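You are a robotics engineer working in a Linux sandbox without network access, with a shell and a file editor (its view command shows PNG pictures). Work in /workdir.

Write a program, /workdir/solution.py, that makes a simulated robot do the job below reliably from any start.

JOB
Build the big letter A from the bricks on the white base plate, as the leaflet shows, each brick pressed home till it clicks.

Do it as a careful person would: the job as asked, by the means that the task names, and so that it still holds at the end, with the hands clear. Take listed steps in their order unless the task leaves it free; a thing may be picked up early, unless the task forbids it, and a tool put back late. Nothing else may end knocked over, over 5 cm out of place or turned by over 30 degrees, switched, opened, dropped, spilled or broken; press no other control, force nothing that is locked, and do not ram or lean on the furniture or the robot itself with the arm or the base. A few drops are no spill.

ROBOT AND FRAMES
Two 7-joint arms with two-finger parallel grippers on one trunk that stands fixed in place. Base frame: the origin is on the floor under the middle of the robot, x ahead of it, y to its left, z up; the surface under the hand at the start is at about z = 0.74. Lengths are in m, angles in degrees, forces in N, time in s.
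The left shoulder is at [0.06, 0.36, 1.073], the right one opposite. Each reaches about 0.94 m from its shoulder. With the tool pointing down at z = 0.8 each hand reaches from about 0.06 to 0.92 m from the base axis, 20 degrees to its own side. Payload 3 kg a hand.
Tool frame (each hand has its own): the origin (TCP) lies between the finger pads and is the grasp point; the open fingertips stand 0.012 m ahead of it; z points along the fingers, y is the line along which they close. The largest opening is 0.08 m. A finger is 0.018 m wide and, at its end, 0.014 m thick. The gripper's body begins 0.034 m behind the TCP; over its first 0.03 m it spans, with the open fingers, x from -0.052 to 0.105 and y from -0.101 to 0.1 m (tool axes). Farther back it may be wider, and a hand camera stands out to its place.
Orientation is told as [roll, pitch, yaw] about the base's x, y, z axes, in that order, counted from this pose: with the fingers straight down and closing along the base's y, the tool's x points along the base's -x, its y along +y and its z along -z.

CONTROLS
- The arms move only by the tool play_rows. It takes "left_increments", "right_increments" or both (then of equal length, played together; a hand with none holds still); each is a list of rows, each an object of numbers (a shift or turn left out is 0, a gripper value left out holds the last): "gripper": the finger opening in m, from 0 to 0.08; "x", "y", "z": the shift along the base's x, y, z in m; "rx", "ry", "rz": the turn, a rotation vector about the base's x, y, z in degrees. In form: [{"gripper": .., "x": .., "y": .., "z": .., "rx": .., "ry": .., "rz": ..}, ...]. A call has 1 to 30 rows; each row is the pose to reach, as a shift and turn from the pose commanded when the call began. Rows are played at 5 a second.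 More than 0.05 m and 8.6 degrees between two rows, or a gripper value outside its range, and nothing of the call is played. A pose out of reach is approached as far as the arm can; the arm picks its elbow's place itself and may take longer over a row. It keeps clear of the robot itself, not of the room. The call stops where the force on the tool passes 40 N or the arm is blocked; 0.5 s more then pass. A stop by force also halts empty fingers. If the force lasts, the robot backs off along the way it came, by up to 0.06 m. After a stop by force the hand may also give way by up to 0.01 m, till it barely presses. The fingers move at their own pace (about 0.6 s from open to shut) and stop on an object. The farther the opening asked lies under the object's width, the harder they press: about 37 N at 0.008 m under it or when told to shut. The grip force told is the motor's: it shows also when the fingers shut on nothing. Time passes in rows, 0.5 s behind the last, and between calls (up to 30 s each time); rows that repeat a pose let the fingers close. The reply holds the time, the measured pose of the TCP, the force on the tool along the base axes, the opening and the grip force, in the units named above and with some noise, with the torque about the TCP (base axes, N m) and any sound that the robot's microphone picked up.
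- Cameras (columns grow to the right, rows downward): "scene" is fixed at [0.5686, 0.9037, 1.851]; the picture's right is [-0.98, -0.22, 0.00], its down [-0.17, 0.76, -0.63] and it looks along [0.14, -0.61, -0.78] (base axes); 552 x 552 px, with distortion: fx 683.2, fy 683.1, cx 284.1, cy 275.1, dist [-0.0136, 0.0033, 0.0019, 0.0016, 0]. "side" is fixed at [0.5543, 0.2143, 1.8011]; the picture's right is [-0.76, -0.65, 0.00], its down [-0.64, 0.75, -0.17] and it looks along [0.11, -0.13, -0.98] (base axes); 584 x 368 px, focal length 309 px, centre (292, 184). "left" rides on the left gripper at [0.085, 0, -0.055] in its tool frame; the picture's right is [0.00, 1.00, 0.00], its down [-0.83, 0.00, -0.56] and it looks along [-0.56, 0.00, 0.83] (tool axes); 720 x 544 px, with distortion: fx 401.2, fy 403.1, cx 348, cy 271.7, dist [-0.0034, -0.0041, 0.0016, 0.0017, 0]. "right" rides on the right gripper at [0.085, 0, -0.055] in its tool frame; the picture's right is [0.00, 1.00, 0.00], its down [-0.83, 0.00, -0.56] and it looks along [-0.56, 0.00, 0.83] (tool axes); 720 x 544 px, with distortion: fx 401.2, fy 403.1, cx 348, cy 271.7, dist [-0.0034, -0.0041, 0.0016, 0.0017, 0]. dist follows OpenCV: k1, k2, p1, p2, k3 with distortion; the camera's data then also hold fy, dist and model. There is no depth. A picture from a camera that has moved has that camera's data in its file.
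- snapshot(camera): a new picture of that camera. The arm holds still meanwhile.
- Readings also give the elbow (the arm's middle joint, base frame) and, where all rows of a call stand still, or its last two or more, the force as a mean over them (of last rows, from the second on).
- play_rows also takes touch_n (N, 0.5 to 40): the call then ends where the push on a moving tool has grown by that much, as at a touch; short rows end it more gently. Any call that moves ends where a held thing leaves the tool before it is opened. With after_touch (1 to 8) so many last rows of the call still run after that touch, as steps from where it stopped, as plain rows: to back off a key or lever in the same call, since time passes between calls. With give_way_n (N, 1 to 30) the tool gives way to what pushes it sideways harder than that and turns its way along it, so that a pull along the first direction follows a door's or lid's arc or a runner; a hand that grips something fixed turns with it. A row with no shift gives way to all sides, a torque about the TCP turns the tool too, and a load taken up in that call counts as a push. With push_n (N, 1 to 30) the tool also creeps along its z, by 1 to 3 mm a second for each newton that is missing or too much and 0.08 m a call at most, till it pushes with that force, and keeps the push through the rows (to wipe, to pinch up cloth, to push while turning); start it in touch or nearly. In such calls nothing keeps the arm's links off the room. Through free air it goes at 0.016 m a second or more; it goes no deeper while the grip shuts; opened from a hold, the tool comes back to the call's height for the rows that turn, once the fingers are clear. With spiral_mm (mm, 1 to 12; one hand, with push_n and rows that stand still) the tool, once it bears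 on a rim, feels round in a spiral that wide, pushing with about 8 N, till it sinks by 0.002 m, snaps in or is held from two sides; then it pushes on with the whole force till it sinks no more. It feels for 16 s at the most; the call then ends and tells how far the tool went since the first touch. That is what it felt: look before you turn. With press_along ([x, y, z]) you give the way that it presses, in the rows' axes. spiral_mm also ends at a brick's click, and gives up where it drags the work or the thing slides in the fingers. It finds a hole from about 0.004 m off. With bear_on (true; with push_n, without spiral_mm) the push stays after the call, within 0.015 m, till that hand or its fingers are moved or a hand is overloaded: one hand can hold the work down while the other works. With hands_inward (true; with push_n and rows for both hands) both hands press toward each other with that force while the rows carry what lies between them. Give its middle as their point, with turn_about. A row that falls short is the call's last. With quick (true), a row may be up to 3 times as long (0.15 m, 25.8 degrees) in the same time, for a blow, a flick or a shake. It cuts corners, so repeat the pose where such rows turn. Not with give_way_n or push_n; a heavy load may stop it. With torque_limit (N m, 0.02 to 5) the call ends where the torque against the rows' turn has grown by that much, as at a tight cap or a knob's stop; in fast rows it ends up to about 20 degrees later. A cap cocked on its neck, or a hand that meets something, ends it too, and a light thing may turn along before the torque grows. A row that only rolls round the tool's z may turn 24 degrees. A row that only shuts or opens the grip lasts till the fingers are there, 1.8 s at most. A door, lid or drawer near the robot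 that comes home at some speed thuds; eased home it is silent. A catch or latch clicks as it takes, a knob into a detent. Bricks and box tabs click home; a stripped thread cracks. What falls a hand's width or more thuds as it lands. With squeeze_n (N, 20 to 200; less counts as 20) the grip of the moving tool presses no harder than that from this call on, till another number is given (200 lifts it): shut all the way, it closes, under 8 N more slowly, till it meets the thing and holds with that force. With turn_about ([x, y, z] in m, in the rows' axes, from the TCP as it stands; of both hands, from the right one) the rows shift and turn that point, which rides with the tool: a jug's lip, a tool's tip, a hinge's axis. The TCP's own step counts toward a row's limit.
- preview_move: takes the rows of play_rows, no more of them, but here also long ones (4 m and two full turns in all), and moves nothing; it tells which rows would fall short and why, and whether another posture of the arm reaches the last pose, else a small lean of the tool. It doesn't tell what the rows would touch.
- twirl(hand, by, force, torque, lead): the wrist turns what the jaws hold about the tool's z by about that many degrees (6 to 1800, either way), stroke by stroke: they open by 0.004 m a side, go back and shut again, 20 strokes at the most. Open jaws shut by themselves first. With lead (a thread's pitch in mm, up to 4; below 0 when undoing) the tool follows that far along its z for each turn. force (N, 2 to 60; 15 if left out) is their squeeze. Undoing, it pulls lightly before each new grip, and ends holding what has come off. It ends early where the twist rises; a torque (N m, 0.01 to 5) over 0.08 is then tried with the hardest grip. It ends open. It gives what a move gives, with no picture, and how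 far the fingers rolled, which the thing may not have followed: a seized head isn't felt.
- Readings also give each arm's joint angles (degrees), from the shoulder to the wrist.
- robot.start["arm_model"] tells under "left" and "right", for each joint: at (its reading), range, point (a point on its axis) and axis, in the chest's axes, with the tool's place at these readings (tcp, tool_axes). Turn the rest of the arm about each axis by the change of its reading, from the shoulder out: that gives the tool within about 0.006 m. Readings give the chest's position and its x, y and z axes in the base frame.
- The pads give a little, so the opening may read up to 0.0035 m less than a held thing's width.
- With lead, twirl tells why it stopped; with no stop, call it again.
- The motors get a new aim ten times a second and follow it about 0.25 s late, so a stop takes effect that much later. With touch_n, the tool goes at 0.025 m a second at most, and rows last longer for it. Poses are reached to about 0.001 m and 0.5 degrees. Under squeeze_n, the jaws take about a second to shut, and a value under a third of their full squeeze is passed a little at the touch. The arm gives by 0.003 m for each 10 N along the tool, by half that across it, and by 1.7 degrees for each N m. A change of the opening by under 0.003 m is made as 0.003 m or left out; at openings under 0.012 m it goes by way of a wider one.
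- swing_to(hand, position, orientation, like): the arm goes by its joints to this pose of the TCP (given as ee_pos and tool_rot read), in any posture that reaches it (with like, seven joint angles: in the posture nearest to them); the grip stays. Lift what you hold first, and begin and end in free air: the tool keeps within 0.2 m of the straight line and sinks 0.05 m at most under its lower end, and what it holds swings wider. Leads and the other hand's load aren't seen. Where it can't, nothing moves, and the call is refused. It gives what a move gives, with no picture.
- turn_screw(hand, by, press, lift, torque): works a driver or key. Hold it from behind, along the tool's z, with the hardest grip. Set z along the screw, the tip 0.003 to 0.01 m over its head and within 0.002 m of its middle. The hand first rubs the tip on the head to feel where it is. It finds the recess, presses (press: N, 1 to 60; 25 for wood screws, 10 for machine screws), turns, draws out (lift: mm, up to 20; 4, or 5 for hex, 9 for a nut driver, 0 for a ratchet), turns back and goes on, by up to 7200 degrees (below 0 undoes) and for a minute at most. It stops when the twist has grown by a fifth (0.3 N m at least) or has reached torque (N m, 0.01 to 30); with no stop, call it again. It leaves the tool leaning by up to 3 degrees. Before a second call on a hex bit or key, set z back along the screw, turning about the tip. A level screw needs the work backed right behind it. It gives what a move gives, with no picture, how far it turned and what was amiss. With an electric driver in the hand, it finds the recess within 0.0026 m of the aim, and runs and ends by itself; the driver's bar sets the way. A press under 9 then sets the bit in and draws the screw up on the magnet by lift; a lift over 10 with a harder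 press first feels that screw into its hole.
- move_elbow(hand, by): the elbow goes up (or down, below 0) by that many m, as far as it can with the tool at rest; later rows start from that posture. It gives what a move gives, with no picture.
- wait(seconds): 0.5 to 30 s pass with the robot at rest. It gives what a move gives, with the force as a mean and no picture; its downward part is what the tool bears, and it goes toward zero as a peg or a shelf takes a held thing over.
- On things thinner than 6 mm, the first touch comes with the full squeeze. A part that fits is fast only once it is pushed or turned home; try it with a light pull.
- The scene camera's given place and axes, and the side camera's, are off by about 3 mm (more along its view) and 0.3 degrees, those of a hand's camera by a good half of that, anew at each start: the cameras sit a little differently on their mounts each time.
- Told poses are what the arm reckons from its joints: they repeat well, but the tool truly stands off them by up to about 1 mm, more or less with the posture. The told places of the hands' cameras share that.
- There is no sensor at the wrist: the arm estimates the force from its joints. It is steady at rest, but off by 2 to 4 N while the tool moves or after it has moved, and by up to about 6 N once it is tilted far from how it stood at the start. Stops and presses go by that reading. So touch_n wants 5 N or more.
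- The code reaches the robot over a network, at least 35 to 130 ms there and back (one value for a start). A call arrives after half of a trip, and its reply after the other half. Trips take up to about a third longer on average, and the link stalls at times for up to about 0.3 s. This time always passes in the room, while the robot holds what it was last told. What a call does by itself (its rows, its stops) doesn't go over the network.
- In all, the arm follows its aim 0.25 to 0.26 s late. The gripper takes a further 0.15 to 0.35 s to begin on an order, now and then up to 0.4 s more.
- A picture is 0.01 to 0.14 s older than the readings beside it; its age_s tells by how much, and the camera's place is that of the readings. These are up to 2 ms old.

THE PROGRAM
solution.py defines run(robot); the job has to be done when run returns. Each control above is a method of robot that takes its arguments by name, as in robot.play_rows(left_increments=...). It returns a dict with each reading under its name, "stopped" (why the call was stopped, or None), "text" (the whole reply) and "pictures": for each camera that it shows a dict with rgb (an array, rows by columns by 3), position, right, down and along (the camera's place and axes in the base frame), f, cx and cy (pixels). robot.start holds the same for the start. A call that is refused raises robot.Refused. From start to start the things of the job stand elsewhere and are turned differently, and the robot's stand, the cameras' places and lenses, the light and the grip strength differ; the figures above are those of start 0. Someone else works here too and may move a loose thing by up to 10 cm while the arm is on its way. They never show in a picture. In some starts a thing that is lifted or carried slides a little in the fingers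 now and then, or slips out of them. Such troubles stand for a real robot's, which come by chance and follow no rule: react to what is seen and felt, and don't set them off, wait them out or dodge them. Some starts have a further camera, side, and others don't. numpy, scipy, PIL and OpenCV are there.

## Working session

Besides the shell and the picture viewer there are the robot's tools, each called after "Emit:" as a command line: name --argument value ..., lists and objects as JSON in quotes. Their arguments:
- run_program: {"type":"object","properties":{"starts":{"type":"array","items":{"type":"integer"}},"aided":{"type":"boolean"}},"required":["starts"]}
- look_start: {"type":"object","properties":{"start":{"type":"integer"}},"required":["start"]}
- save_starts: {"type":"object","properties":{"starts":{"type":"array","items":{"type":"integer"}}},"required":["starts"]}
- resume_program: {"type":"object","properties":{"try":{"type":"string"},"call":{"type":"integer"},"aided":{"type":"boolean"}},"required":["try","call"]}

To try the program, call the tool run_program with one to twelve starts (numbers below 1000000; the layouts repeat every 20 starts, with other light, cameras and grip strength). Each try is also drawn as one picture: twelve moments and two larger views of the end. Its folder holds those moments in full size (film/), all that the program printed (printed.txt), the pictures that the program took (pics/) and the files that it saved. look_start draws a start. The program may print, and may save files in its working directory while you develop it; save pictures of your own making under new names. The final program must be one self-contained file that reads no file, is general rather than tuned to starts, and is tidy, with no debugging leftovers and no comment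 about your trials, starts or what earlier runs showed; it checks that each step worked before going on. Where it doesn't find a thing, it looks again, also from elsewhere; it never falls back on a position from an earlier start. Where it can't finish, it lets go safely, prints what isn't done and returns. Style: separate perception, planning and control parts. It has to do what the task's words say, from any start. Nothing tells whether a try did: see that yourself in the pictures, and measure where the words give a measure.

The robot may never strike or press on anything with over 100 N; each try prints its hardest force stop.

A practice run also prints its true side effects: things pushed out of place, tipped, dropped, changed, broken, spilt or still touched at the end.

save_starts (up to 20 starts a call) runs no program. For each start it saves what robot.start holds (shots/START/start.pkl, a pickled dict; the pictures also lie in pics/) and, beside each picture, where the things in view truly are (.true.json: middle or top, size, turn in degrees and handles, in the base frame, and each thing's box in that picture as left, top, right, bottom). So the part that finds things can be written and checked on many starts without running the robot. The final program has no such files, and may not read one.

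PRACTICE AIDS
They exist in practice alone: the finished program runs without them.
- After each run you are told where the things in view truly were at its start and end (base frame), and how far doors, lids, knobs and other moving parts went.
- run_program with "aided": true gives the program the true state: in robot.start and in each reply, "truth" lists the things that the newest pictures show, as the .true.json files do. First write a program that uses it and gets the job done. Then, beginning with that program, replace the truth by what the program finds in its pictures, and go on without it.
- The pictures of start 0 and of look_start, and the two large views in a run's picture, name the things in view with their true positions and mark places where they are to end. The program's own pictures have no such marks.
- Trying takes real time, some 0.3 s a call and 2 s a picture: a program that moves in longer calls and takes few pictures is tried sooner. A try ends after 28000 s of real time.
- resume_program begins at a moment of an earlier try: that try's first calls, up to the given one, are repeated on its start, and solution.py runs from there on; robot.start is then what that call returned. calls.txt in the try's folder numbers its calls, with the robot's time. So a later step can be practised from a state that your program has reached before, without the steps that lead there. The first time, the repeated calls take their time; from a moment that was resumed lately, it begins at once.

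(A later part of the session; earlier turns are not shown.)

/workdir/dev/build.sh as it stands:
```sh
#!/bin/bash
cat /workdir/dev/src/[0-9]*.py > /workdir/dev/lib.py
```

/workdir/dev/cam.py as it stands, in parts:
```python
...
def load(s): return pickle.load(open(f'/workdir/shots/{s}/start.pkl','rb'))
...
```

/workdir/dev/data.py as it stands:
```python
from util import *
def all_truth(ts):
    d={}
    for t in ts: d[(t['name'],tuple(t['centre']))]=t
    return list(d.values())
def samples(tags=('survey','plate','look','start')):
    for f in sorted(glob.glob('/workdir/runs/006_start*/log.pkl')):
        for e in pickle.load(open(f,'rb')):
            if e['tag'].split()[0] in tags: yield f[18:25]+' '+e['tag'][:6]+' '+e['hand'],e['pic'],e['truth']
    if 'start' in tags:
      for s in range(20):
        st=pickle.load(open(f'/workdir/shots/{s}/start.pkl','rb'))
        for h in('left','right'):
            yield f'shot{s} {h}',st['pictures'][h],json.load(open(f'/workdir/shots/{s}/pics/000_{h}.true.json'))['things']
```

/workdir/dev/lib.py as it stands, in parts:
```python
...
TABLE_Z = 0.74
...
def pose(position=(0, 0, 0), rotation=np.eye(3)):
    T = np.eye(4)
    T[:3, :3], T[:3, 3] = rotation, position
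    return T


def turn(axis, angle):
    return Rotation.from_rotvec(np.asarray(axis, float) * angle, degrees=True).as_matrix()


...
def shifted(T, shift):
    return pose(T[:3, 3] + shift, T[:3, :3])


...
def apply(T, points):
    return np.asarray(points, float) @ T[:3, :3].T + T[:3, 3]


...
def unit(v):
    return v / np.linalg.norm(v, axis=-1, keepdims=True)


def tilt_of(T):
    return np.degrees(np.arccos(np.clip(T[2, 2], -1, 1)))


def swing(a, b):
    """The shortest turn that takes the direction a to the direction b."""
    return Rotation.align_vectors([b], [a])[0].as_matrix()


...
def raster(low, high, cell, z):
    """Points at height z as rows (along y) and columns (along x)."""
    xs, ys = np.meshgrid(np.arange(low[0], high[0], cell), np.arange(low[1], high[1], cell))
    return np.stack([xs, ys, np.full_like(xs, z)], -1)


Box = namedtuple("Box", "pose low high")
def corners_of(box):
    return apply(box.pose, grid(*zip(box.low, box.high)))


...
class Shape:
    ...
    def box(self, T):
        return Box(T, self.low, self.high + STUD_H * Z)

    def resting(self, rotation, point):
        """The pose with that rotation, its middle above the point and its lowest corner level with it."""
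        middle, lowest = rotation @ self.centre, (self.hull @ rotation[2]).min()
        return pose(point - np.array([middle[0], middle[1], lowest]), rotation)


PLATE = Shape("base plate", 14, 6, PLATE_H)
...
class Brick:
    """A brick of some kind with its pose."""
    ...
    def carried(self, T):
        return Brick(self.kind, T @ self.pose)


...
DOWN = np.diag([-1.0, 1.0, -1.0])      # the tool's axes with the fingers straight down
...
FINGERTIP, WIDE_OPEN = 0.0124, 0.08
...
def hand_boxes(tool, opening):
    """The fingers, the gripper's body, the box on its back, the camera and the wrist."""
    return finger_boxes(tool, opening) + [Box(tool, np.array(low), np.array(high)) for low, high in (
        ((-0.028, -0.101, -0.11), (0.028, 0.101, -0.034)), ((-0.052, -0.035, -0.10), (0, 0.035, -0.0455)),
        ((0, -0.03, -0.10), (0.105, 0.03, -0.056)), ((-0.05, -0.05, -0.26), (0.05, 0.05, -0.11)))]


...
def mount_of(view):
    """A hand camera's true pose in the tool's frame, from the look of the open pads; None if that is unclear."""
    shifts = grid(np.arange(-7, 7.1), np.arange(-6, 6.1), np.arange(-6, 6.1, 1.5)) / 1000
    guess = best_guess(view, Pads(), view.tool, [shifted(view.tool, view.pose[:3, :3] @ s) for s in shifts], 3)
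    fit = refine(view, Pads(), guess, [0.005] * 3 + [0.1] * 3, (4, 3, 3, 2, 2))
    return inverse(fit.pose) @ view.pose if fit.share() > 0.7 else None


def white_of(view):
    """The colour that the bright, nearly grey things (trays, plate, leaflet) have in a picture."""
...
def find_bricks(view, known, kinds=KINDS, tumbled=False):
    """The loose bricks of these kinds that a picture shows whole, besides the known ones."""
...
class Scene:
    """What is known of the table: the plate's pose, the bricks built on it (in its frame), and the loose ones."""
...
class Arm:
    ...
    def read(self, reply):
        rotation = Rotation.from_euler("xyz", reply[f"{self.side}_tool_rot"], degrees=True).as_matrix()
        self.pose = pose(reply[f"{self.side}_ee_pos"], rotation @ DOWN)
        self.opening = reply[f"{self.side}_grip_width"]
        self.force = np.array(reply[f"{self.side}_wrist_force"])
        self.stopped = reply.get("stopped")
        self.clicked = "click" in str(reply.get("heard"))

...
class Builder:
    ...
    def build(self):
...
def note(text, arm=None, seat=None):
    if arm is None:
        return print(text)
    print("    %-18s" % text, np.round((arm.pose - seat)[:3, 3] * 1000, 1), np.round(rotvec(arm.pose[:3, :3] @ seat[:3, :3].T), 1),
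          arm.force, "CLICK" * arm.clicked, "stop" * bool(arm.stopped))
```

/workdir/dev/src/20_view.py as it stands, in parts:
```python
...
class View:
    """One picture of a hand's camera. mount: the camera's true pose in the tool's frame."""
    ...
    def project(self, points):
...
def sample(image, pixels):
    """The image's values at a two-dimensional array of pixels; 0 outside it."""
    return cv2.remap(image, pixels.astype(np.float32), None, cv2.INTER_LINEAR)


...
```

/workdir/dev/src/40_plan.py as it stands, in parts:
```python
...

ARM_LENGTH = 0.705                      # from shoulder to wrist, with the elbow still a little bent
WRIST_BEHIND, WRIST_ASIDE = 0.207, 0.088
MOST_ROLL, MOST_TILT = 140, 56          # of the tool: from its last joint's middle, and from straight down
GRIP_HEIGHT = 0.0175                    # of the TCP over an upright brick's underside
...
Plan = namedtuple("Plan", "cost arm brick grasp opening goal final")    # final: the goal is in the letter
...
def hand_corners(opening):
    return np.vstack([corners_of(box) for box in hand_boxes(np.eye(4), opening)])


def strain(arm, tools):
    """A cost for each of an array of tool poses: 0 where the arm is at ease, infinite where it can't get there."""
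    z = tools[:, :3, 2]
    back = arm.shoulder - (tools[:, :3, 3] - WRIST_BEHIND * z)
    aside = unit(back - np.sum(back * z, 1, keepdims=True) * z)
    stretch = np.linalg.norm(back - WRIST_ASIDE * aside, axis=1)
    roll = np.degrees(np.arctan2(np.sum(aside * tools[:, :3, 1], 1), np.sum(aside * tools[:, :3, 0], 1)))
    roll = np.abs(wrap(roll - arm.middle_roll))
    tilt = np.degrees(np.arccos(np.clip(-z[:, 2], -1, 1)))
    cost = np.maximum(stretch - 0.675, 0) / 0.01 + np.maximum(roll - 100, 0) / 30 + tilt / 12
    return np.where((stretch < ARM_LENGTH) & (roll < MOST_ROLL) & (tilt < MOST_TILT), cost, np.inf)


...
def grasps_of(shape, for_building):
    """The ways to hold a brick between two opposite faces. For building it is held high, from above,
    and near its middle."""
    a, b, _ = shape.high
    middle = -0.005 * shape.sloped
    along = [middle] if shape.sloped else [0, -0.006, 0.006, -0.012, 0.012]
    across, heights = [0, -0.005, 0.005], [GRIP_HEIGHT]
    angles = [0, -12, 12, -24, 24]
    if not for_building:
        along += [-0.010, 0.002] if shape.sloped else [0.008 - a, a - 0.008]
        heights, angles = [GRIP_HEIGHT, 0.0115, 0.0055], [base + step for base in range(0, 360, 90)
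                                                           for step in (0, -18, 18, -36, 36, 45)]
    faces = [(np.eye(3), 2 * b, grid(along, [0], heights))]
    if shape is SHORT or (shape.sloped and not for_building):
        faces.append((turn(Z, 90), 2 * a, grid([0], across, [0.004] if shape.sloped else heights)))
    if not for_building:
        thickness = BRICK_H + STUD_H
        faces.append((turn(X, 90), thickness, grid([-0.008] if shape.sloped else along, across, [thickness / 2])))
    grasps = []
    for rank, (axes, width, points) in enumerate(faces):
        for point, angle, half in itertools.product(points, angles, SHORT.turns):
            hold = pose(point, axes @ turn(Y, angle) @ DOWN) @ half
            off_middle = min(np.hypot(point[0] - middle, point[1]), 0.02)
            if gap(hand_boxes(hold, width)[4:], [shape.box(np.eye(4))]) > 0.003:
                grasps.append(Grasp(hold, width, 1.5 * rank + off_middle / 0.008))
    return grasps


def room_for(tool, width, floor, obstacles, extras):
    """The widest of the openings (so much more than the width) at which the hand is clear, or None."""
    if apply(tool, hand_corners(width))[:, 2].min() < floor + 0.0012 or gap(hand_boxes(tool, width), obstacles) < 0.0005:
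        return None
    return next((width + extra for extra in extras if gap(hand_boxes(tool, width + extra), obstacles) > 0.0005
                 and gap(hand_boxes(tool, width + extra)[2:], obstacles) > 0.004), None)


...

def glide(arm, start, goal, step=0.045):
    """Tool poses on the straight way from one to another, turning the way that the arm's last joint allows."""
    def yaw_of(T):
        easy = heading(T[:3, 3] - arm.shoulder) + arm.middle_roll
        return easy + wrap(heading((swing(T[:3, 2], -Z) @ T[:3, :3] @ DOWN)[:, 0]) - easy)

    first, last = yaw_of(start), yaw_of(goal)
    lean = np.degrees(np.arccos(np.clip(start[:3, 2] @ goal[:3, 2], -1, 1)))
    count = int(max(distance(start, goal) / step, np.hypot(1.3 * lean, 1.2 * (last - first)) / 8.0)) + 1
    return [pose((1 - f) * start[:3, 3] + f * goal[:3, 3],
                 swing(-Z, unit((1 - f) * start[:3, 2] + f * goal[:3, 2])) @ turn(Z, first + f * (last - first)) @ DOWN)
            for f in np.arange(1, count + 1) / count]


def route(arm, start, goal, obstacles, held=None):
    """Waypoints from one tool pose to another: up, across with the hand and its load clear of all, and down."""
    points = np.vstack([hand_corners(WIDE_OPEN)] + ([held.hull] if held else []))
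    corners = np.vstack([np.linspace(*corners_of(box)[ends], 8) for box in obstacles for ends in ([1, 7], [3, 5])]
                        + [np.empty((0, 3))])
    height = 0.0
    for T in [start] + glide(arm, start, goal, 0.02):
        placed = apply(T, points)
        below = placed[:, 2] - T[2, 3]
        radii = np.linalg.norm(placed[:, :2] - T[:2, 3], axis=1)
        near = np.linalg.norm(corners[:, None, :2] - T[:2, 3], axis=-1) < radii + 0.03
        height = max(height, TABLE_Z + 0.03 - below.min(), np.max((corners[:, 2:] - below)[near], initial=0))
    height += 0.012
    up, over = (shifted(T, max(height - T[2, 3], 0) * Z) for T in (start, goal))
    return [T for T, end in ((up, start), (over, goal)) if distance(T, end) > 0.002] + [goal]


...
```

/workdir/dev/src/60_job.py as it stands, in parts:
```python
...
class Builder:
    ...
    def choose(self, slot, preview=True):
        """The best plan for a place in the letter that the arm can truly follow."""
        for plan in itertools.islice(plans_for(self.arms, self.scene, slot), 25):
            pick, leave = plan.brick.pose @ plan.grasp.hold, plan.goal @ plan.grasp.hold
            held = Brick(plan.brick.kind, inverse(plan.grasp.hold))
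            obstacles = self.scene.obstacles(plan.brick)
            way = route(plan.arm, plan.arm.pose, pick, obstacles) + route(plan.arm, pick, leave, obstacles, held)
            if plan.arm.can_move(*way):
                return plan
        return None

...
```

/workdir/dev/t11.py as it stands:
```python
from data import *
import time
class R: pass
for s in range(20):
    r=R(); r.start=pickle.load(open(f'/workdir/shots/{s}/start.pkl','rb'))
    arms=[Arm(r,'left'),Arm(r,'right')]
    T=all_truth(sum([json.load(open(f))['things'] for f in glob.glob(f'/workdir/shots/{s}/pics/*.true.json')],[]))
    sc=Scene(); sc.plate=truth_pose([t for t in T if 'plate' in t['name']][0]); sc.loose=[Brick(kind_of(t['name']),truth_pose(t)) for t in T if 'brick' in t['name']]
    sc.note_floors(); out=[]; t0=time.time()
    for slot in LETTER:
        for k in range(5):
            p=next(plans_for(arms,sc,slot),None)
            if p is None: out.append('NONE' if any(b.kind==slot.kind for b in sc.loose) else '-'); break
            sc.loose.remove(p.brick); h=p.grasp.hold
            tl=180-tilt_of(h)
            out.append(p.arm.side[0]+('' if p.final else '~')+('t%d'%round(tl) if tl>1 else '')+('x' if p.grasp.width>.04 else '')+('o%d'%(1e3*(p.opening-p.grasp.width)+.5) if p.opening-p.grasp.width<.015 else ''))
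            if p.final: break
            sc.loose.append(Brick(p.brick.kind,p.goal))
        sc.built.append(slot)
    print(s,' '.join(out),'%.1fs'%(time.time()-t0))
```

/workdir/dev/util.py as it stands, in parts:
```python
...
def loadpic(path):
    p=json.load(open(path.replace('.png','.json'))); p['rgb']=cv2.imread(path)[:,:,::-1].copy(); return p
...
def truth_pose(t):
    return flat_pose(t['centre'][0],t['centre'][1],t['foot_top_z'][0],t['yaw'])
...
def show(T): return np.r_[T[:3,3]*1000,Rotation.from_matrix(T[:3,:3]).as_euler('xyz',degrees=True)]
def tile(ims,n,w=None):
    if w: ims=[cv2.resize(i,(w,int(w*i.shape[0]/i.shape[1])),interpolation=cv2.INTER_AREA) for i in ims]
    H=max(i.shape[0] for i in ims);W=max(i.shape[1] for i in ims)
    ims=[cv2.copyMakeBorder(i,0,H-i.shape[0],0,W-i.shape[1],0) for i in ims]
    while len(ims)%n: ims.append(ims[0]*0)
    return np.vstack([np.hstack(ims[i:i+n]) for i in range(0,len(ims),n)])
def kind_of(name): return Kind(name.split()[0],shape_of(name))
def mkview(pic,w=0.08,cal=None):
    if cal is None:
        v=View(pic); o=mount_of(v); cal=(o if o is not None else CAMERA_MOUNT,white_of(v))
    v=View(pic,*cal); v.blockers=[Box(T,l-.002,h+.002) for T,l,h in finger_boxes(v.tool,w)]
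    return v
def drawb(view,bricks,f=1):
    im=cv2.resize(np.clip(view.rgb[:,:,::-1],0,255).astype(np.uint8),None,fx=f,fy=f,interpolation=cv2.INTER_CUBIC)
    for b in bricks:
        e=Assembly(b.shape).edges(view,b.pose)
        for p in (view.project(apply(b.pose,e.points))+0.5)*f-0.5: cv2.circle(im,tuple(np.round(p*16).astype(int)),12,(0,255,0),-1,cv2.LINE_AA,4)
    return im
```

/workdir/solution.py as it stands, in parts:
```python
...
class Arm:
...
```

```bash
cd /workdir/dev; python - <<'E'
s=open('src/40_plan.py').read()
a=s.index('def gap'); b=s.index('def strain')
s=s[:a]+'''class Solids:
    """A set of boxes, packed for telling distances."""

    def __init__(self, boxes):
        self.middles = np.array([apply(T, (low + high) / 2) for T, low, high in boxes]).reshape(-1, 3)
        self.halves = np.array([(high - low) / 2 for _, low, high in boxes]).reshape(-1, 3)
        self.axes = np.array([T[:3, :3].T for T, _, _ in boxes]).reshape(-1, 3, 3)
        self.corners = np.array([corners_of(box) for box in boxes]).reshape(-1, 3)
        self.radii = np.linalg.norm(self.halves, axis=1)

    def gaps(self, others, T=np.eye(4), most=0.03):
        """How far each box, moved by T, is from the others (by separating axes); below 0 where they overlap."""
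        between = others.middles - apply(T, self.middles)[:, None]
        i, j = np.nonzero(np.linalg.norm(between, axis=-1) - self.radii[:, None] - others.radii < most)
        own, theirs = self.axes[i] @ T[:3, :3].T, others.axes[j]
        crossed = np.cross(own[:, :, None], theirs[:, None]).reshape(-1, 9, 3)
        axes = np.concatenate([own, theirs, unit(crossed + 1e-9 * Z)], 1)
        extents = sum(np.sum(np.abs(axes @ sides.transpose(0, 2, 1)) * halves[:, None], -1)
                      for sides, halves in ((own, self.halves[i]), (theirs, others.halves[j])))
        gaps = np.full(len(self.radii), most)
        np.minimum.at(gaps, i, (np.abs(np.sum(axes * between[i, j][:, None], -1)) - extents).max(1))
        return gaps


def gap(box, others):
    return Solids([box]).gaps(Solids(others))[0]


@functools.cache
def hand(opening):
    return Solids(hand_boxes(np.eye(4), opening))


'''+s[b:]
s=s.replace("if gap(hand_boxes(hold, width)[4:], [shape.box(np.eye(4))]) > 0.003:","if hand(width).gaps(Solids([shape.box(np.eye(4))]), hold)[4:].min() > 0.003:")
a=s.index('def room_for'); b=s.index('def glide')
s=s[:a]+'''def opening_for(tool, width, obstacles, extras):
    """The widest of the openings (so much more than the width) at which the hand is clear, or None."""
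    def clear(opening):
        gaps = hand(opening).gaps(obstacles, tool, 0.005)
        return gaps[:2].min() > 0.0005 and gaps[2:].min() > 0.003

    return next((width + extra for extra in extras if clear(width + extra)), None) if clear(width) else None


def grasp_costs(arms, brick, grasps):
    """For each arm and grasp, the cost of holding a brick as it lies; infinite if the hand would meet the floor."""
    tools = brick.pose @ np.array([grasp.hold for grasp in grasps])
    lowest = (tools[:, 2, :3] @ hand(0.05).corners.T).min(1) + tools[:, 2, 3]
    return np.where(lowest > min(brick.foot, TABLE_Z + 0.006) + 0.001, [strain(arm, tools) for arm in arms], np.inf)


def transfers(arms, brick, goals, obstacles, final, limit=400):
    """The plans that take a brick to one of the goal poses in one grasp, the best first."""
    grasps = grasps_of(brick.shape, final)
    picks = brick.pose @ np.array([grasp.hold for grasp in grasps])
    effort = [np.linalg.norm((picks - arm.pose)[:, :3] * (0.3, 0.3, 0.3, 5), axis=(1, 2)) for arm in arms]
    taking = grasp_costs(arms, brick, grasps) + effort + [grasp.cost for grasp in grasps]
    totals = taking + np.array([grasp_costs(arms, Brick(brick.kind, goal), grasps) for goal in goals])
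    openings, waiting = {}, []
    for flat in np.argsort(totals, axis=None)[:np.isfinite(totals).sum()]:
        g, a, i = np.unravel_index(flat, totals.shape)
        while waiting and waiting[0].cost <= totals[g, a, i]:
            yield waiting.pop(0)
        if i not in openings:
            openings[i] = opening_for(picks[i], grasps[i].width, obstacles, (0.024, 0.016, 0.010, 0.006))
        limit -= bool(openings[i])
        if limit < 0:
            break
        if openings[i] and opening_for(goals[g] @ grasps[i].hold, grasps[i].width, obstacles, [0.012]):
            tight = max(0.016 - (openings[i] - grasps[i].width), 0) / 0.003
            plan = Plan(totals[g, a, i] + tight, arms[a], brick, grasps[i], openings[i], goals[g], final)
            bisect.insort(waiting, plan, key=lambda one: one.cost)
    yield from waiting


def free_places(floors, obstacles, brick, base):
    """Groups of poses in which a brick can lie on that face on a tray's floor, the roomiest spots first."""
    spots, speck = [], Solids([Box(np.eye(4), np.zeros(3), np.zeros(3))])
    for outline, height in floors:
        for point in raster(outline.min_bound, outline.max_bound, 0.015, height).reshape(-1, 3):
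            if np.max(outline.equations @ np.r_[point[:2], 1]) < -0.008:
                room = speck.gaps(obstacles, pose(point + 0.01 * Z), 0.07)[0]
                spots.append((room - 0.05 * np.linalg.norm(point - brick.middle), point, outline))
    taken, body = [], Solids([brick.shape.box(np.eye(4))])
    for _, point, outline in sorted(spots, key=lambda spot: -spot[0]):
        if all(np.linalg.norm(point - other) > 0.028 for other in taken):
            poses = [brick.shape.resting(turn(Z, yaw) @ swing(base, -Z), point) for yaw in range(0, 360, 20)]
            poses = [T for T in poses if body.gaps(obstacles, T)[0] > 0.008 and np.max(
                apply(T, body.corners)[:, :2] @ outline.equations[:, :2].T + outline.equations[:, 2]) < 0.008]
            if poses:
                taken.append(point)
                yield poses


class Planner:
    """Finds what to do next for one place in the letter."""

    def __init__(self, arms, scene, slot):
        self.arms, self.scene, self.kind, self.goal = arms, scene, slot.kind, slot.carried(scene.plate)

    def building(self, brick, obstacles):
        return transfers(self.arms, brick, [self.goal.pose @ half for half in brick.shape.turns], obstacles, True)

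    def laying(self, brick, base, obstacles, onward=None):
        """The plans that lay a brick on that face at a free spot from which `onward` has a plan."""
        for poses in free_places(self.scene.floors, obstacles, brick, base):
            good = (plan for plan in transfers(self.arms, brick, poses, obstacles, False)
                    if onward is None or self.goes_on(plan, onward, obstacles))
            self.known = {}
            yield from itertools.islice(good, 2)

    def goes_on(self, plan, onward, obstacles):
        key = plan.goal.tobytes()
        if key not in self.known:
            known = self.known
            known[key] = any(onward(Brick(plan.brick.kind, plan.goal), obstacles))
            self.known = known
        return self.known[key]

    def righting(self, brick, obstacles):
        return self.laying(brick, -Z, obstacles, self.building)

    def plans(self):
        """The most direct ways first: build a brick in; lay it upright where it can be built in from;
        turn it part of the way; move a neighbour out of its way."""
        scene = self.scene
        on_plate = [brick for brick in scene.loose if gap(brick.box, [PLATE.box(scene.plate)]) < 0.01]
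        bricks = [brick for brick in scene.loose if brick.kind == self.kind]
        bricks = {brick: Solids(scene.obstacles(brick)) for brick in [b for b in bricks if b in on_plate] or bricks}
        yield from heapq.merge(*(self.building(*entry) for entry in bricks.items()
                                 if gap(self.goal.box, [other.box for other in on_plate if other is not entry[0]]) > 0),
                               key=lambda plan: plan.cost)
        for brick, obstacles in bricks.items():
            yield from self.righting(brick, obstacles)
        for brick, obstacles in bricks.items():
            for base in (Y, -Y, -X, X) if tilt_of(brick.pose) > 30 else ():
                yield from self.laying(brick, base, obstacles, lambda *laid: self.laying(laid[0], -Z, laid[1]))
        near = [other for other in scene.loose if other not in bricks
                and (other in on_plate or gap(other.box, [brick.box for brick in bricks]) < 0.025)]
        for brick in near + list(bricks):
            base = min([-Z, Z, Y, -Y, X, -X], key=lambda face: brick.pose[2, :3] @ face)
            yield from self.laying(brick, base, Solids(scene.obstacles(brick)))


'''+s[b:]
s=s.replace("hand_corners(WIDE_OPEN)","hand(WIDE_OPEN).corners")
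a=s.index('    def laying(self'); b=s.index('    def righting')
s=s[:a]+'''    def laying(self, brick, base, obstacles, onward=None):
        """The plans that lay a brick on that face at a free spot from which `onward` has a plan."""
        for poses in free_places(self.scene.floors, obstacles, brick, base):
            if any(transfers(self.arms, brick, poses, obstacles, False)):
                poses = [T for T in poses if onward is None or any(onward(Brick(brick.kind, T), obstacles))]
                if poses:
                    yield from itertools.islice(transfers(self.arms, brick, poses, obstacles, False), 2)

'''+s[b:]
open('src/40_plan.py','w').write(s)
E
sed -i 's/plans_for(self.arms, self.scene, slot)/Planner(self.arms, self.scene, slot).plans()/' src/60_job.py; sed -i 's/plans_for(arms,sc,slot)/Planner(arms,sc,slot).plans()/' t11.py
./build.sh;  timeout -s INT 100 python -u t11.py 2>&1 | tail -30
```

```text
9 l r l r l r l l l r l r r r l - 0.1s
10 l r r r r r l l l r l r l r l - 0.1s
11 r r r r r r l l l l l l r r l - 0.1s
12 l r r l r r l l l r l r r r r - 0.1s
13 r r r r r r l l l l l r l r l - 0.1s
Traceback (most recent call last):
  File "/workdir/dev/t11.py", line 12, in <module>
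    p=next(Planner(arms,sc,slot).plans(),None)
  File "/workdir/dev/lib.py", line 871, in plans
    yield from self.righting(brick, obstacles)
  File "/workdir/dev/lib.py", line 853, in laying
    poses = [T for T in poses if onward is None or any(onward(Brick(brick.kind, T), obstacles))]
                                                   ~~~^^^^^^^^^^^^^^^^^^^^^^^^^^^^^^^^^^^^^^^^^
  File "/workdir/dev/lib.py", line 810, in transfers
    openings[i] = opening_for(picks[i], grasps[i].width, obstacles, (0.024, 0.016, 0.010, 0.006))
                  ~~~~~~~~~~~^^^^^^^^^^^^^^^^^^^^^^^^^^^^^^^^^^^^^^^^^^^^^^^^^^^^^^^^^^^^^^^^^^^^
  File "/workdir/dev/lib.py", line 787, in opening_for
    return next((width + extra for extra in extras if clear(width + extra)), None) if clear(width) else None
           ~~~~^^^^^^^^^^^^^^^^^^^^^^^^^^^^^^^^^^^^^^^^^^^^^^^^^^^^^^^^^^^^^^^^^^^
  File "/workdir/dev/lib.py", line 787, in <genexpr>
    return next((width + extra for extra in extras if clear(width + extra)), None) if clear(width) else None
                                                      ~~~~~^^^^^^^^^^^^^^^
  File "/workdir/dev/lib.py", line 784, in clear
    gaps = hand(opening).gaps(obstacles, tool, 0.005)
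  File "/workdir/dev/lib.py", line 721, in gaps
    crossed = np.cross(own[:, :, None], theirs[:, None]).reshape(-1, 9, 3)
              ~~~~~~~~^^^^^^^^^^^^^^^^^^^^^^^^^^^^^^^^^^
KeyboardInterrupt
```

```bash
cd /workdir/dev; cat > t12.py <<'E'
from data import *
class R: pass
s=14
r=R(); r.start=pickle.load(open(f'/workdir/shots/{s}/start.pkl','rb'))
arms=[Arm(r,'left'),Arm(r,'right')]
T=all_truth(sum([json.load(open(f))['things'] for f in glob.glob(f'/workdir/shots/{s}/pics/*.true.json')],[]))
sc=Scene(); sc.plate=truth_pose([t for t in T if 'plate' in t['name']][0]); sc.loose=[Brick(kind_of(t['name']),truth_pose(t)) for t in T if 'brick' in t['name']]
for b in sc.loose: print(b.name,b.middle,[round(float(np.linalg.norm((b.middle-a.shoulder)[:2])),3) for a in arms])
G=grasps_of(SHORT,True)
for i,slot in enumerate(LETTER[:8]):
    g=slot.carried(sc.plate); c=grasp_costs(arms,g,G); obs=Solids(sc.obstacles())
    out=[]
    for a in(0,1):
        for k in np.argsort(c[a]+[x.cost for x in G]):
            if np.isfinite(c[a,k]) and opening_for(g.pose@G[k].hold,G[k].width,obs,[.012]): out.append((a,round(c[a,k],1),round(180-tilt_of(G[k].hold)),round(G[k].width,3),np.round((g.pose@G[k].hold)[:3,0],2))); break
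    print(slot.name,g.middle,np.isfinite(c).sum(1),out); sc.built.append(slot)
E
python t12.py
```

```text
blue 2x3 brick [ 0.72 -0.28  0.75] [0.925, 0.667]
blue 2x3 brick [ 0.6  -0.23  0.75] [0.795, 0.552]
orange 2x3 brick [ 0.73 -0.36  0.75] [0.98, 0.667]
orange 2x3 brick [0.59 0.42 0.75] [0.534, 0.94]
red 2x3 brick [ 0.62 -0.3   0.75] [0.871, 0.565]
red 2x3 brick [ 0.68 -0.2   0.75] [0.833, 0.636]
green 2x3 brick [0.69 0.26 0.75] [0.641, 0.887]
green 2x3 brick [0.6  0.33 0.75] [0.541, 0.879]
yellow 2x10 brick [0.76 0.39 0.75] [0.704, 1.024]
blue 2x3 brick [0.67 0.35 0.75] [0.605, 0.931]
blue 2x3 brick [0.67 0.42 0.75] [0.618, 0.996]
orange 2x3 brick [ 0.81 -0.33  0.75] [1.018, 0.748]
orange 2x3 brick [ 0.65 -0.38  0.75] [0.947, 0.587]
pink 2x6 brick [ 0.77 -0.21  0.75] [0.907, 0.723]
pink sloped 2x2 brick [0.61 0.25 0.75] [0.56, 0.823]
blue 2x3 brick [0.82 0.02 0.76] [5 0] []
blue 2x3 brick [0.71 0.11 0.76] [53 12] [(0, np.float64(0.0), 0, np.float64(0.032), array([-0.79,  0.62,  0.  ]))]
orange 2x3 brick [0.82 0.02 0.78] [6 0] []
orange 2x3 brick [0.71 0.11 0.78] [53 15] [(0, np.float64(0.0), 0, np.float64(0.032), array([-0.79,  0.62,  0.  ]))]
red 2x3 brick [0.81 0.03 0.79] [9 6] [(0, np.float64(2.0), 24, np.float64(0.032), array([-0.72,  0.56, -0.41]))]
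red 2x3 brick [0.72 0.1  0.79] [51 14] [(0, np.float64(0.0), 0, np.float64(0.032), array([-0.79,  0.62,  0.  ]))]
green 2x3 brick [0.81 0.03 0.81] [9 6] []
green 2x3 brick [0.72 0.1  0.81] [51 16] [(0, np.float64(0.0), 0, np.float64(0.032), array([-0.79,  0.62,  0.  ]))]
```

```bash
cd /workdir/dev; python - <<'E'
s=open('src/40_plan.py').read()
s=s.replace('''            hold = pose(point, axes @ turn(Y, angle) @ DOWN) @ half
''','''            hold = pose(point, axes @ turn(Y, angle) @ DOWN) @ half
            if for_building:    # the fingertips stay as high as straight ones, over the studs below
                hold = shifted(hold, (GRIP_HEIGHT - FINGERTIP - apply(hold, hand(width).corners[:16])[:, 2].min()) * Z)
''').replace("ARM_LENGTH = 0.705 ","ARM_LENGTH = 0.708 ").replace("MOST_ROLL, MOST_TILT = 140","MOST_ROLL, MOST_TILT = 150").replace("angles = [0, -12, 12, -24, 24]","angles = [0, -10, 10, -20, 20, -28, 28]")
open('src/40_plan.py','w').write(s)
E
./build.sh;  timeout -s INT 100 python -u t11.py 2>&1 | tail -30
```

```text
0 r lt10 r lt10 r lt20x l l l l rt28 r rt20 rt10 l - 0.1s
1 l r l r l r l l l l r r r r l - 0.1s
2 r r r r r r l l l l l r l r l - 0.1s
3 l l r r r rx l l l r r l r r l - 0.1s
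4 r r r r r r l l l l l r l r l - 0.1s
5 r l r r r r l l l r l r l r l - 0.1s
6 r r r r r r l l l l l r l r l - 0.1s
7 l r l r r r l l l l r r r r l - 0.1s
8 r r r r r r l l l l l r l r r - 0.1s
9 l r l r rt10 r l l l r l r r r l - 0.1s
10 l r r r r r l l l r l r l r l - 0.1s
11 r r r r r r l l l l l l r r l - 0.1s
12 l r r l r r l l l r l r r r l - 0.1s
13 r r r r r r l l l l l r l r l - 0.1s
14 lt28 l lt28 rt10x lt28 rt20x lt20 l l lt10 rt20x rt28x rt20x rt28 l - 0.1s
15 r r r r r r l l l l l r l r l - 0.1s
16 r r r r r r r l lt10 lt20 l r l r r - 0.1s
17 r r r r r r l l l l l r l r l - 0.1s
18 r l r l r rt10 l l l r l r rt10 r l - 0.1s
19 l rt20 r rt20 r rt10 l lt10 l r lt10 l rt10 r l - 0.1s
```

```bash
cd /workdir/dev; cat > build.sh <<'E'
#!/bin/bash
cat /workdir/dev/src/[0-9]*.py > /workdir/dev/lib.py
cp /workdir/dev/lib.py /workdir/solution.py
E
./build.sh
```

```text
(no output)
```

Emit:
run_program --starts '[10]'

```text
start 10: the program ran to its end; ended at 168 s after 170 calls; force stops 0; side effects: none; picture: runs/008_start10/film.png
truly, at the start (base frame, m): white base plate middle [0.536, 0.05, 0.745], turned 156.0 degrees; blue two-by-three brick middle [0.553, -0.242, 0.757], turned 1.0 degrees; blue two-by-three brick middle [0.46, -0.179, 0.757], turned -86.0 degrees; orange two-by-three brick middle [0.524, -0.357, 0.757], turned -23.0 degrees; orange two-by-three brick middle [0.461, 0.429, 0.757], turned -98.0 degrees; red two-by-three brick middle [0.455, -0.261, 0.757], turned -94.0 degrees; red two-by-three brick middle [0.544, -0.184, 0.757], turned -87.0 degrees; green two-by-three brick middle [0.531, 0.259, 0.757], turned -89.0 degrees; green two-by-three brick middle [0.454, 0.348, 0.757], turned -90.0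 degrees; yellow two-by-ten brick middle [0.624, 0.366, 0.757], turned -95.0 degrees; blue two-by-three brick middle [0.565, 0.338, 0.757], turned -136.0 degrees; blue two-by-three brick middle [0.545, 0.423, 0.757], turned -92.0 degrees; orange two-by-three brick middle [0.618, -0.352, 0.757], turned -99.0 degrees; orange two-by-three brick middle [0.451, -0.343, 0.757], turned -92.0 degrees; pink two-by-six brick middle [0.626, -0.222, 0.757], turned -96.0 degrees; pink two-by-two sloped brick middle [0.448, 0.266, 0.757], turned -89.0 degrees
truly, at the end (base frame, m): white base plate middle [0.536, 0.049, 0.745], turned 157.0 degrees; blue two-by-three brick middle [0.553, -0.242, 0.757], turned 1.0 degrees; blue two-by-three brick middle [0.469, 0.078, 0.758], turned -23.0 degrees; orange two-by-three brick middle [0.524, -0.357, 0.757], turned -23.0 degrees; orange two-by-three brick middle [0.461, 0.429, 0.757], turned -98.0 degrees; red two-by-three brick middle [0.455, -0.261, 0.757], turned -94.0 degrees; red two-by-three brick middle [0.544, -0.184, 0.757], turned -87.0 degrees; green two-by-three brick middle [0.531, 0.259, 0.757], turned -89.0 degrees; green two-by-three brick middle [0.454, 0.348, 0.757], turned -90.0 degrees; yellow two-by-ten brick middle [0.624, 0.366, 0.757], turned -95.0 degrees; blue two-by-three brick middle [0.565, 0.338, 0.757], turned -136.0 degrees; blue two-by-three brick middle [0.602, 0.021, 0.758], turned -23.0 degrees; orange two-by-three brick middle [0.618, -0.352, 0.757], turned -99.0 degrees; orange two-by-three brick middle [0.451, -0.343, 0.757], turned -92.0 degrees; pink two-by-six brick middle [0.626, -0.222, 0.757], turned -96.0 degrees; pink two-by-two sloped brick middle [0.448, 0.266, 0.757], turned -89.0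 degrees
   after True [ 0.1 -0.3  0.1] [ 0.   0.1 50.1] [-0.3 -0.1  0.3] [ 1.3 -1.1 -0.6]  
blue 2x3 brick: left final True cost 0.2 open 0.056 hold [ 0.  0. 18.] [  -0.   -0. -180.]
    ready slid 0.1     [ 0.8 -0.2  6. ] [-0.3  0.3  0.4] [ 1.5 -0.5 -0.5]  
    touch              [ 0.4 -0.5  3.6] [-0.1 -0.1 -0.1] [ 1.8 -0.3 -0.7]  stop
    pressed            [ 0.8 -1.   0.2] [-0.   0.1 -0.1] [-3.6  2.  19.2] CLICK 
    eased              [ 0.2 -0.   0.5] [0.2 0.  0. ] [ 1.8 -0.6 -0.1]  
    released           [ 0.1 -0.1  0.5] [0.2 0.  0. ] [ 1.6 -0.5 -0.7]  
    after True [-0.1 -0.4  0.2] [ 0.1 -0.2 49.7] [0.1 0.  0. ] [ 1.4 -0.9 -1.2]  
orange 2x3 brick: right final True cost 0.2 open 0.056 hold [ 0.  0. 18.] [  -0.   -0. -180.]
setback: the fingers met something over the orange 2x3 brick
orange 2x3 brick: right final True cost 0.2 open 0.056 hold [ 0.  0. 18.] [  -0.   -0. -180.]
setback: the fingers met something over the orange 2x3 brick
orange 2x3 brick: right final True cost 0.2 open 0.056 hold [ 0.  0. 18.] [  -0.   -0. -180.]
setback: the fingers met something over the orange 2x3 brick
orange 2x3 brick: right final True cost 0.2 open 0.056 hold [ 0.  0. 18.] [  -0.   -0. -180.]
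setback: the fingers met something over the orange 2x3 brick
orange 2x3 brick: right final True cost 0.2 open 0.056 hold [ 0.  0. 18.] [  -0.   -0. -180.]
setback: the fingers met something over the orange 2x3 brick
orange 2x3 brick: right final True cost 0.2 open 0.056 hold [ 0.  0. 18.] [  -0.   -0. -180.]
setback: the fingers met something over the orange 2x3 brick
orange 2x3 brick: right final True cost 0.2 open 0.056 hold [ 0.  0. 18.] [  -0.   -0. -180.]
setback: the fingers met something over the orange 2x3 brick
orange 2x3 brick: right final True cost 0.2 open 0.056 hold [ 0.  0. 18.] [  -0.   -0. -180.]
setback: the fingers met something over the orange 2x3 brick
orange 2x3 brick: right final True cost 0.2 open 0.056 hold [ 0.  0. 18.] [  -0.   -0. -180.]
setback: the fingers met something over the orange 2x3 brick
orange 2x3 brick: right final True cost 0.2 open 0.056 hold [ 0.  0. 18.] [  -0.   -0. -180.]
setback: the fingers met something over the orange 2x3 brick
orange 2x3 brick: right final True cost 0.2 open 0.056 hold [ 0.  0. 18.] [  -0.   -0. -180.]
setback: the fingers met something over the orange 2x3 brick
orange 2x3 brick: right final True cost 0.2 open 0.056 hold [ 0.  0. 18.] [  -0.   -0. -180.]
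setback: the fingers met something over the orange 2x3 brick
```

```bash
cd /workdir; head -12 runs/008_start10/printed.txt; ls runs/008_start10/pics | head -40 | tr '\n' ' '; sed -n 1,70p runs/008_start10/calls.txt | tr '\n' ';'
```

```text
blue 2x3 brick: left final True cost 0.2 open 0.056 hold [ 0.  0. 18.] [  -0.   -0. -180.]
    ready slid 0.1     [-0.2 -0.   5.5] [0.2 0.1 0.3] [ 1.1 -1.6 -0.5]  
    touch              [-0.1 -0.2  3.3] [-0.2 -0.2  0.3] [ 0.8 -0.6 -0.8]  stop
    pressed            [ 1.1 -0.8  0.2] [-0.3 -0.1  0.3] [-2.8  1.1 15.6] CLICK 
    eased              [0.3 0.1 0.4] [-0.3 -0.1  0.3] [ 0.9 -0.8  0.6]  
    released           [0.3 0.1 0.4] [-0.3 -0.1  0.3] [ 1.3 -0.9 -1.1]  
    after True [ 0.1 -0.3  0.1] [ 0.   0.1 50.1] [-0.3 -0.1  0.3] [ 1.3 -1.1 -0.6]  
blue 2x3 brick: left final True cost 0.2 open 0.056 hold [ 0.  0. 18.] [  -0.   -0. -180.]
    ready slid 0.1     [ 0.8 -0.2  6. ] [-0.3  0.3  0.4] [ 1.5 -0.5 -0.5]  
    touch              [ 0.4 -0.5  3.6] [-0.1 -0.1 -0.1] [ 1.8 -0.3 -0.7]  stop
    pressed            [ 0.8 -1.   0.2] [-0.   0.1 -0.1] [-3.6  2.  19.2] CLICK 
    eased              [ 0.2 -0.   0.5] [0.2 0.  0. ] [ 1.8 -0.6 -0.1]  
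000_left.json 000_left.png 000_right.json 000_right.png 000_scene.json 000_scene.png 000_side.json 000_side.png 003_left.json 003_left.png 007_right.json 007_right.png 011_left.json 011_left.png 015_right.json 015_right.png 020_left.json 020_left.png 023_left.json 023_left.png 031_left.json 031_left.png 033_left.json 033_left.png 041_left.json 041_left.png 045_left.json 045_left.png 048_left.json 048_left.png 055_left.json 055_left.png 058_left.json 058_left.png 071_left.json 071_left.png 076_right.json 076_right.png 079_right.json 079_right.png 1 2.6 s play_rows;2 4.0 s play_rows;3 4.1 s snapshot;4 7.2 s play_rows;5 9.6 s play_rows;6 9.7 s snapshot;7 13.0 s play_rows;8 15.2 s play_rows;9 15.3 s snapshot;10 18.1 s play_rows;11 21.1 s play_rows;12 21.2 s snapshot;13 21.8 s preview_move;14 24.6 s play_rows;15 28.0 s play_rows;16 28.1 s snapshot;17 28.4 s preview_move;18 29.5 s play_rows;19 29.6 s snapshot;20 29.8 s preview_move;21 31.1 s play_rows;22 33.0 s play_rows;23 34.2 s play_rows;24 37.4 s play_rows;25 37.5 s snapshot;26 39.0 s play_rows;27 39.2 s snapshot;28 40.0 s play_rows;29 42.0 s play_rows;30 44.0 s play_rows;31 45.0 s play_rows;32 46.2 s play_rows;33 47.3 s play_rows;34 47.4 s snapshot;35 47.8 s preview_move;36 50.4 s play_rows;37 50.5 s snapshot;38 50.8 s preview_move;39 52.3 s play_rows;40 52.5 s snapshot;41 52.7 s preview_move;42 54.0 s play_rows;43 55.9 s play_rows;44 57.8 s play_rows;45 60.8 s play_rows;46 60.9 s snapshot;47 62.3 s play_rows;48 62.4 s snapshot;49 63.3 s play_rows;50 64.1 s play_rows;51 65.0 s play_rows;52 65.8 s play_rows;53 66.6 s play_rows;54 68.6 s play_rows;55 70.7 s play_rows;56 71.7 s play_rows;57 72.7 s play_rows;58 73.7 s play_rows;59 73.8 s snapshot;60 74.2 s preview_move;61 76.8 s play_rows;62 79.4 s play_rows;63 79.5 s snapshot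;64 79.9 s preview_move;65 81.5 s play_rows;66 81.6 s snapshot;67 81.8 s preview_move;68 83.2 s play_rows;69 85.1 s play_rows;70 85.3 s preview_move;
```

View /workdir/runs/008_start10/film.png

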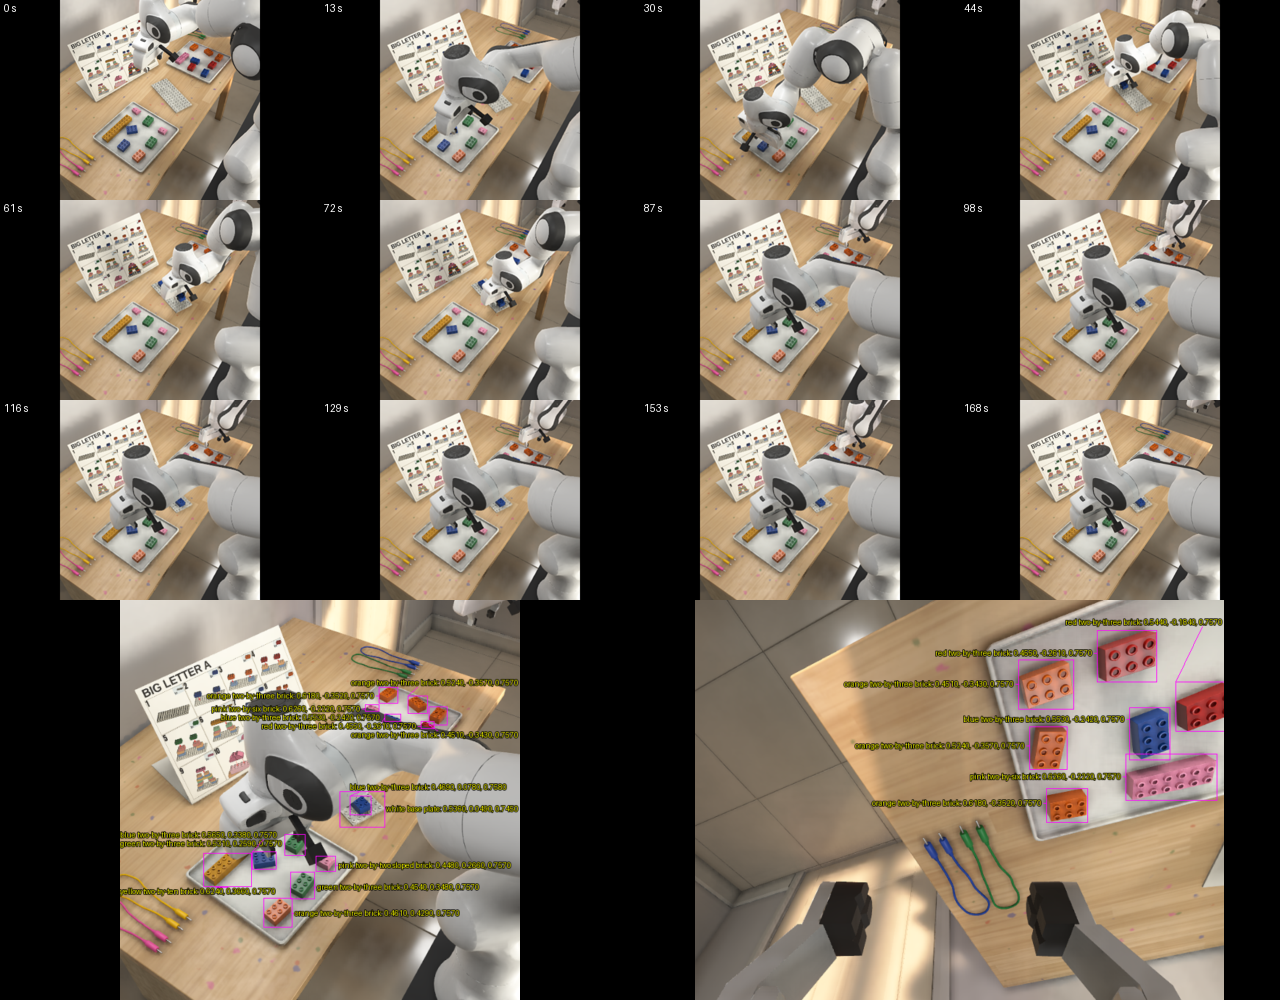

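```bash
cd /workdir/dev; cat > t12.py <<'E'
from data import *
d='../runs/008_start10/pics/'
v=View(loadpic(d+'007_right.png')); cal=(mount_of(v),white_of(v)); print(show(cal[0]),cal[1])
ims=[]
for n,w in(('076',.08),('079',.06),('084',.08),('087',.06)):
    if not os.path.exists(d+n+'_right.png'): continue
    v=mkview(loadpic(d+n+'_right.png'),w,cal); F=find_bricks(v,[]); print(show(v.tool)); [print('  ',b.name,show(b.pose)) for b in F]; ims.append(drawb(v,F))
cv2.imwrite('a.png',tile(ims[:2],2))
E
python t12.py; sed -n 66,90p ../runs/008_start10/calls.txt | tr '\n' ';'
```

```text
[ 85.63   0.69 -55.9  -34.2    0.04  90.03] [1.01 1.   0.98]
[ 504.02 -347.61  842.58  179.72    0.12  157.29]
   blue 2x3 brick [ 553.94 -241.11  744.24    0.2    -0.27    1.18]
   orange 2x3 brick [ 450.47 -342.32  743.99    0.45    0.32   87.56]
   orange 2x3 brick [ 524.31 -356.4   744.08   -0.04    0.44  157.21]
   orange 2x3 brick [ 619.6  -351.61  743.79   -0.4    -0.11   80.64]
[ 524.31 -356.31  793.16  179.95    0.51  157.18]
   orange 2x3 brick [ 524.09 -356.33  744.31   -0.18   -0.06  157.31]
66 81.6 s snapshot;67 81.8 s preview_move;68 83.2 s play_rows;69 85.1 s play_rows;70 85.3 s preview_move;71 86.7 s play_rows;72 86.8 s snapshot;73 87.2 s preview_move;74 88.7 s play_rows;75 88.8 s snapshot;76 89.1 s preview_move;77 90.4 s play_rows;78 92.4 s play_rows;79 92.5 s preview_move;80 93.9 s play_rows;81 94.0 s snapshot;82 94.4 s preview_move;83 95.9 s play_rows;84 96.0 s snapshot;85 96.3 s preview_move;86 97.6 s play_rows;87 99.6 s play_rows;88 99.7 s preview_move;89 101.2 s play_rows;90 101.3 s snapshot;
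```

View /workdir/dev/a.png

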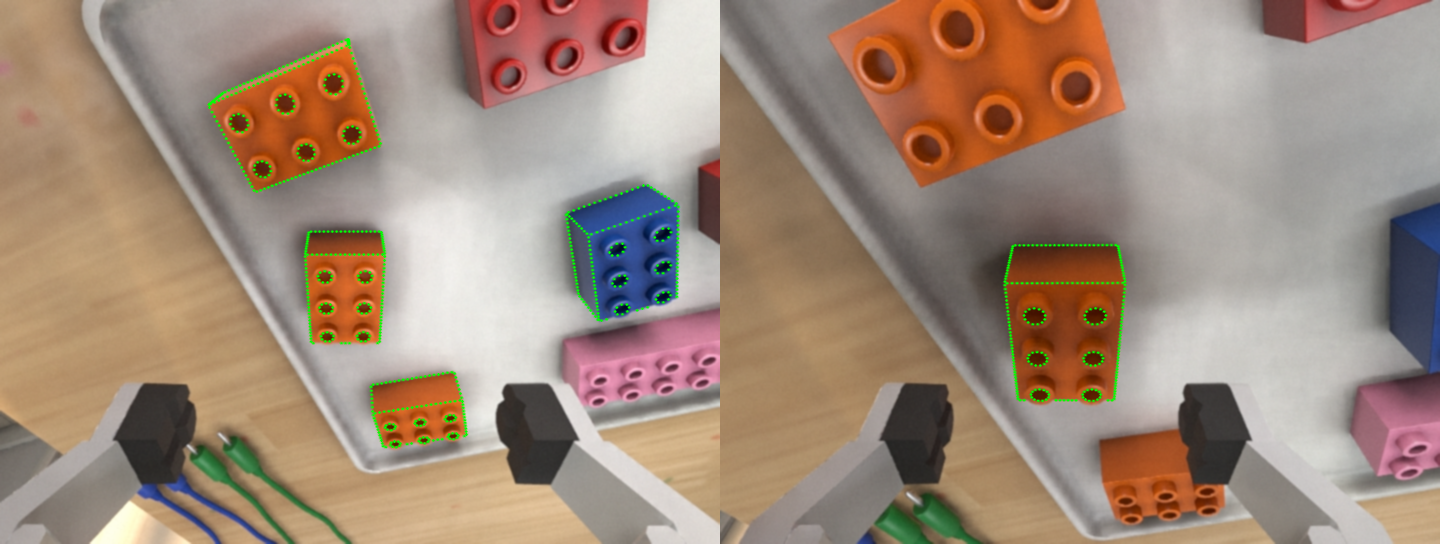

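```bash
cd /workdir/dev; cat > t12.py <<'E'
from data import *
ims=[]
for name,pic,truth in samples(('survey',)):
    v=mkview(pic); sg=1 if 'left' in name else -1
    B=np.array([t['centre'][:2] for t in truth if 'brick' in t['name'] and sg*t['centre'][1]>0.08]); c=(B.min(0)+B.max(0))/2
    P=raster(c-.2,c+.2,.001,0.754); im=sample(v.rgb,v.project(P))
    pale=(sample(v.saturation,v.project(P))<0.12)|(sample(v.coloured.astype(np.float32),v.project(P))>.1)
    m=cv2.morphologyEx(pale.astype(np.uint8),cv2.MORPH_CLOSE,np.ones((7,7),np.uint8)); m=cv2.morphologyEx(m,cv2.MORPH_OPEN,np.ones((15,15),np.uint8))
    n,l=cv2.connectedComponents(m); r=cv2.minAreaRect(np.argwhere(l==l[200,200])[:,::-1].astype(np.float32)); print(name,np.round(r[1]),round(r[2]))
    ims.append(im[:,:,::-1].astype(np.uint8))
cv2.imwrite('a.png',tile(ims[2:10],4))
E
python t12.py
```

```text
start20 survey left [336. 332.] 3
start20 survey right [59. 47.] 73
start21 survey left [377. 273.] 21
start21 survey right [358. 321.] 5
start22 survey left [364. 320.] 82
start22 survey right [269. 279.] 89
start23 survey left [285. 269.] 7
start23 survey right [272. 280.] 80
start24 survey left [280. 271.] 12
start24 survey right [281. 270.] 5
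start25 survey left [280. 270.] 16
start25 survey right [270. 280.] 89
start26 survey left [336. 295.] 90
start26 survey right [272. 283.] 86
start27 survey left [282. 269.] 12
start27 survey right [315. 366.] 80
start28 survey left [356. 325.] 85
start28 survey right [280. 271.] 6
start29 survey left [374. 314.] 80
start29 survey right [280. 270.] 2
```

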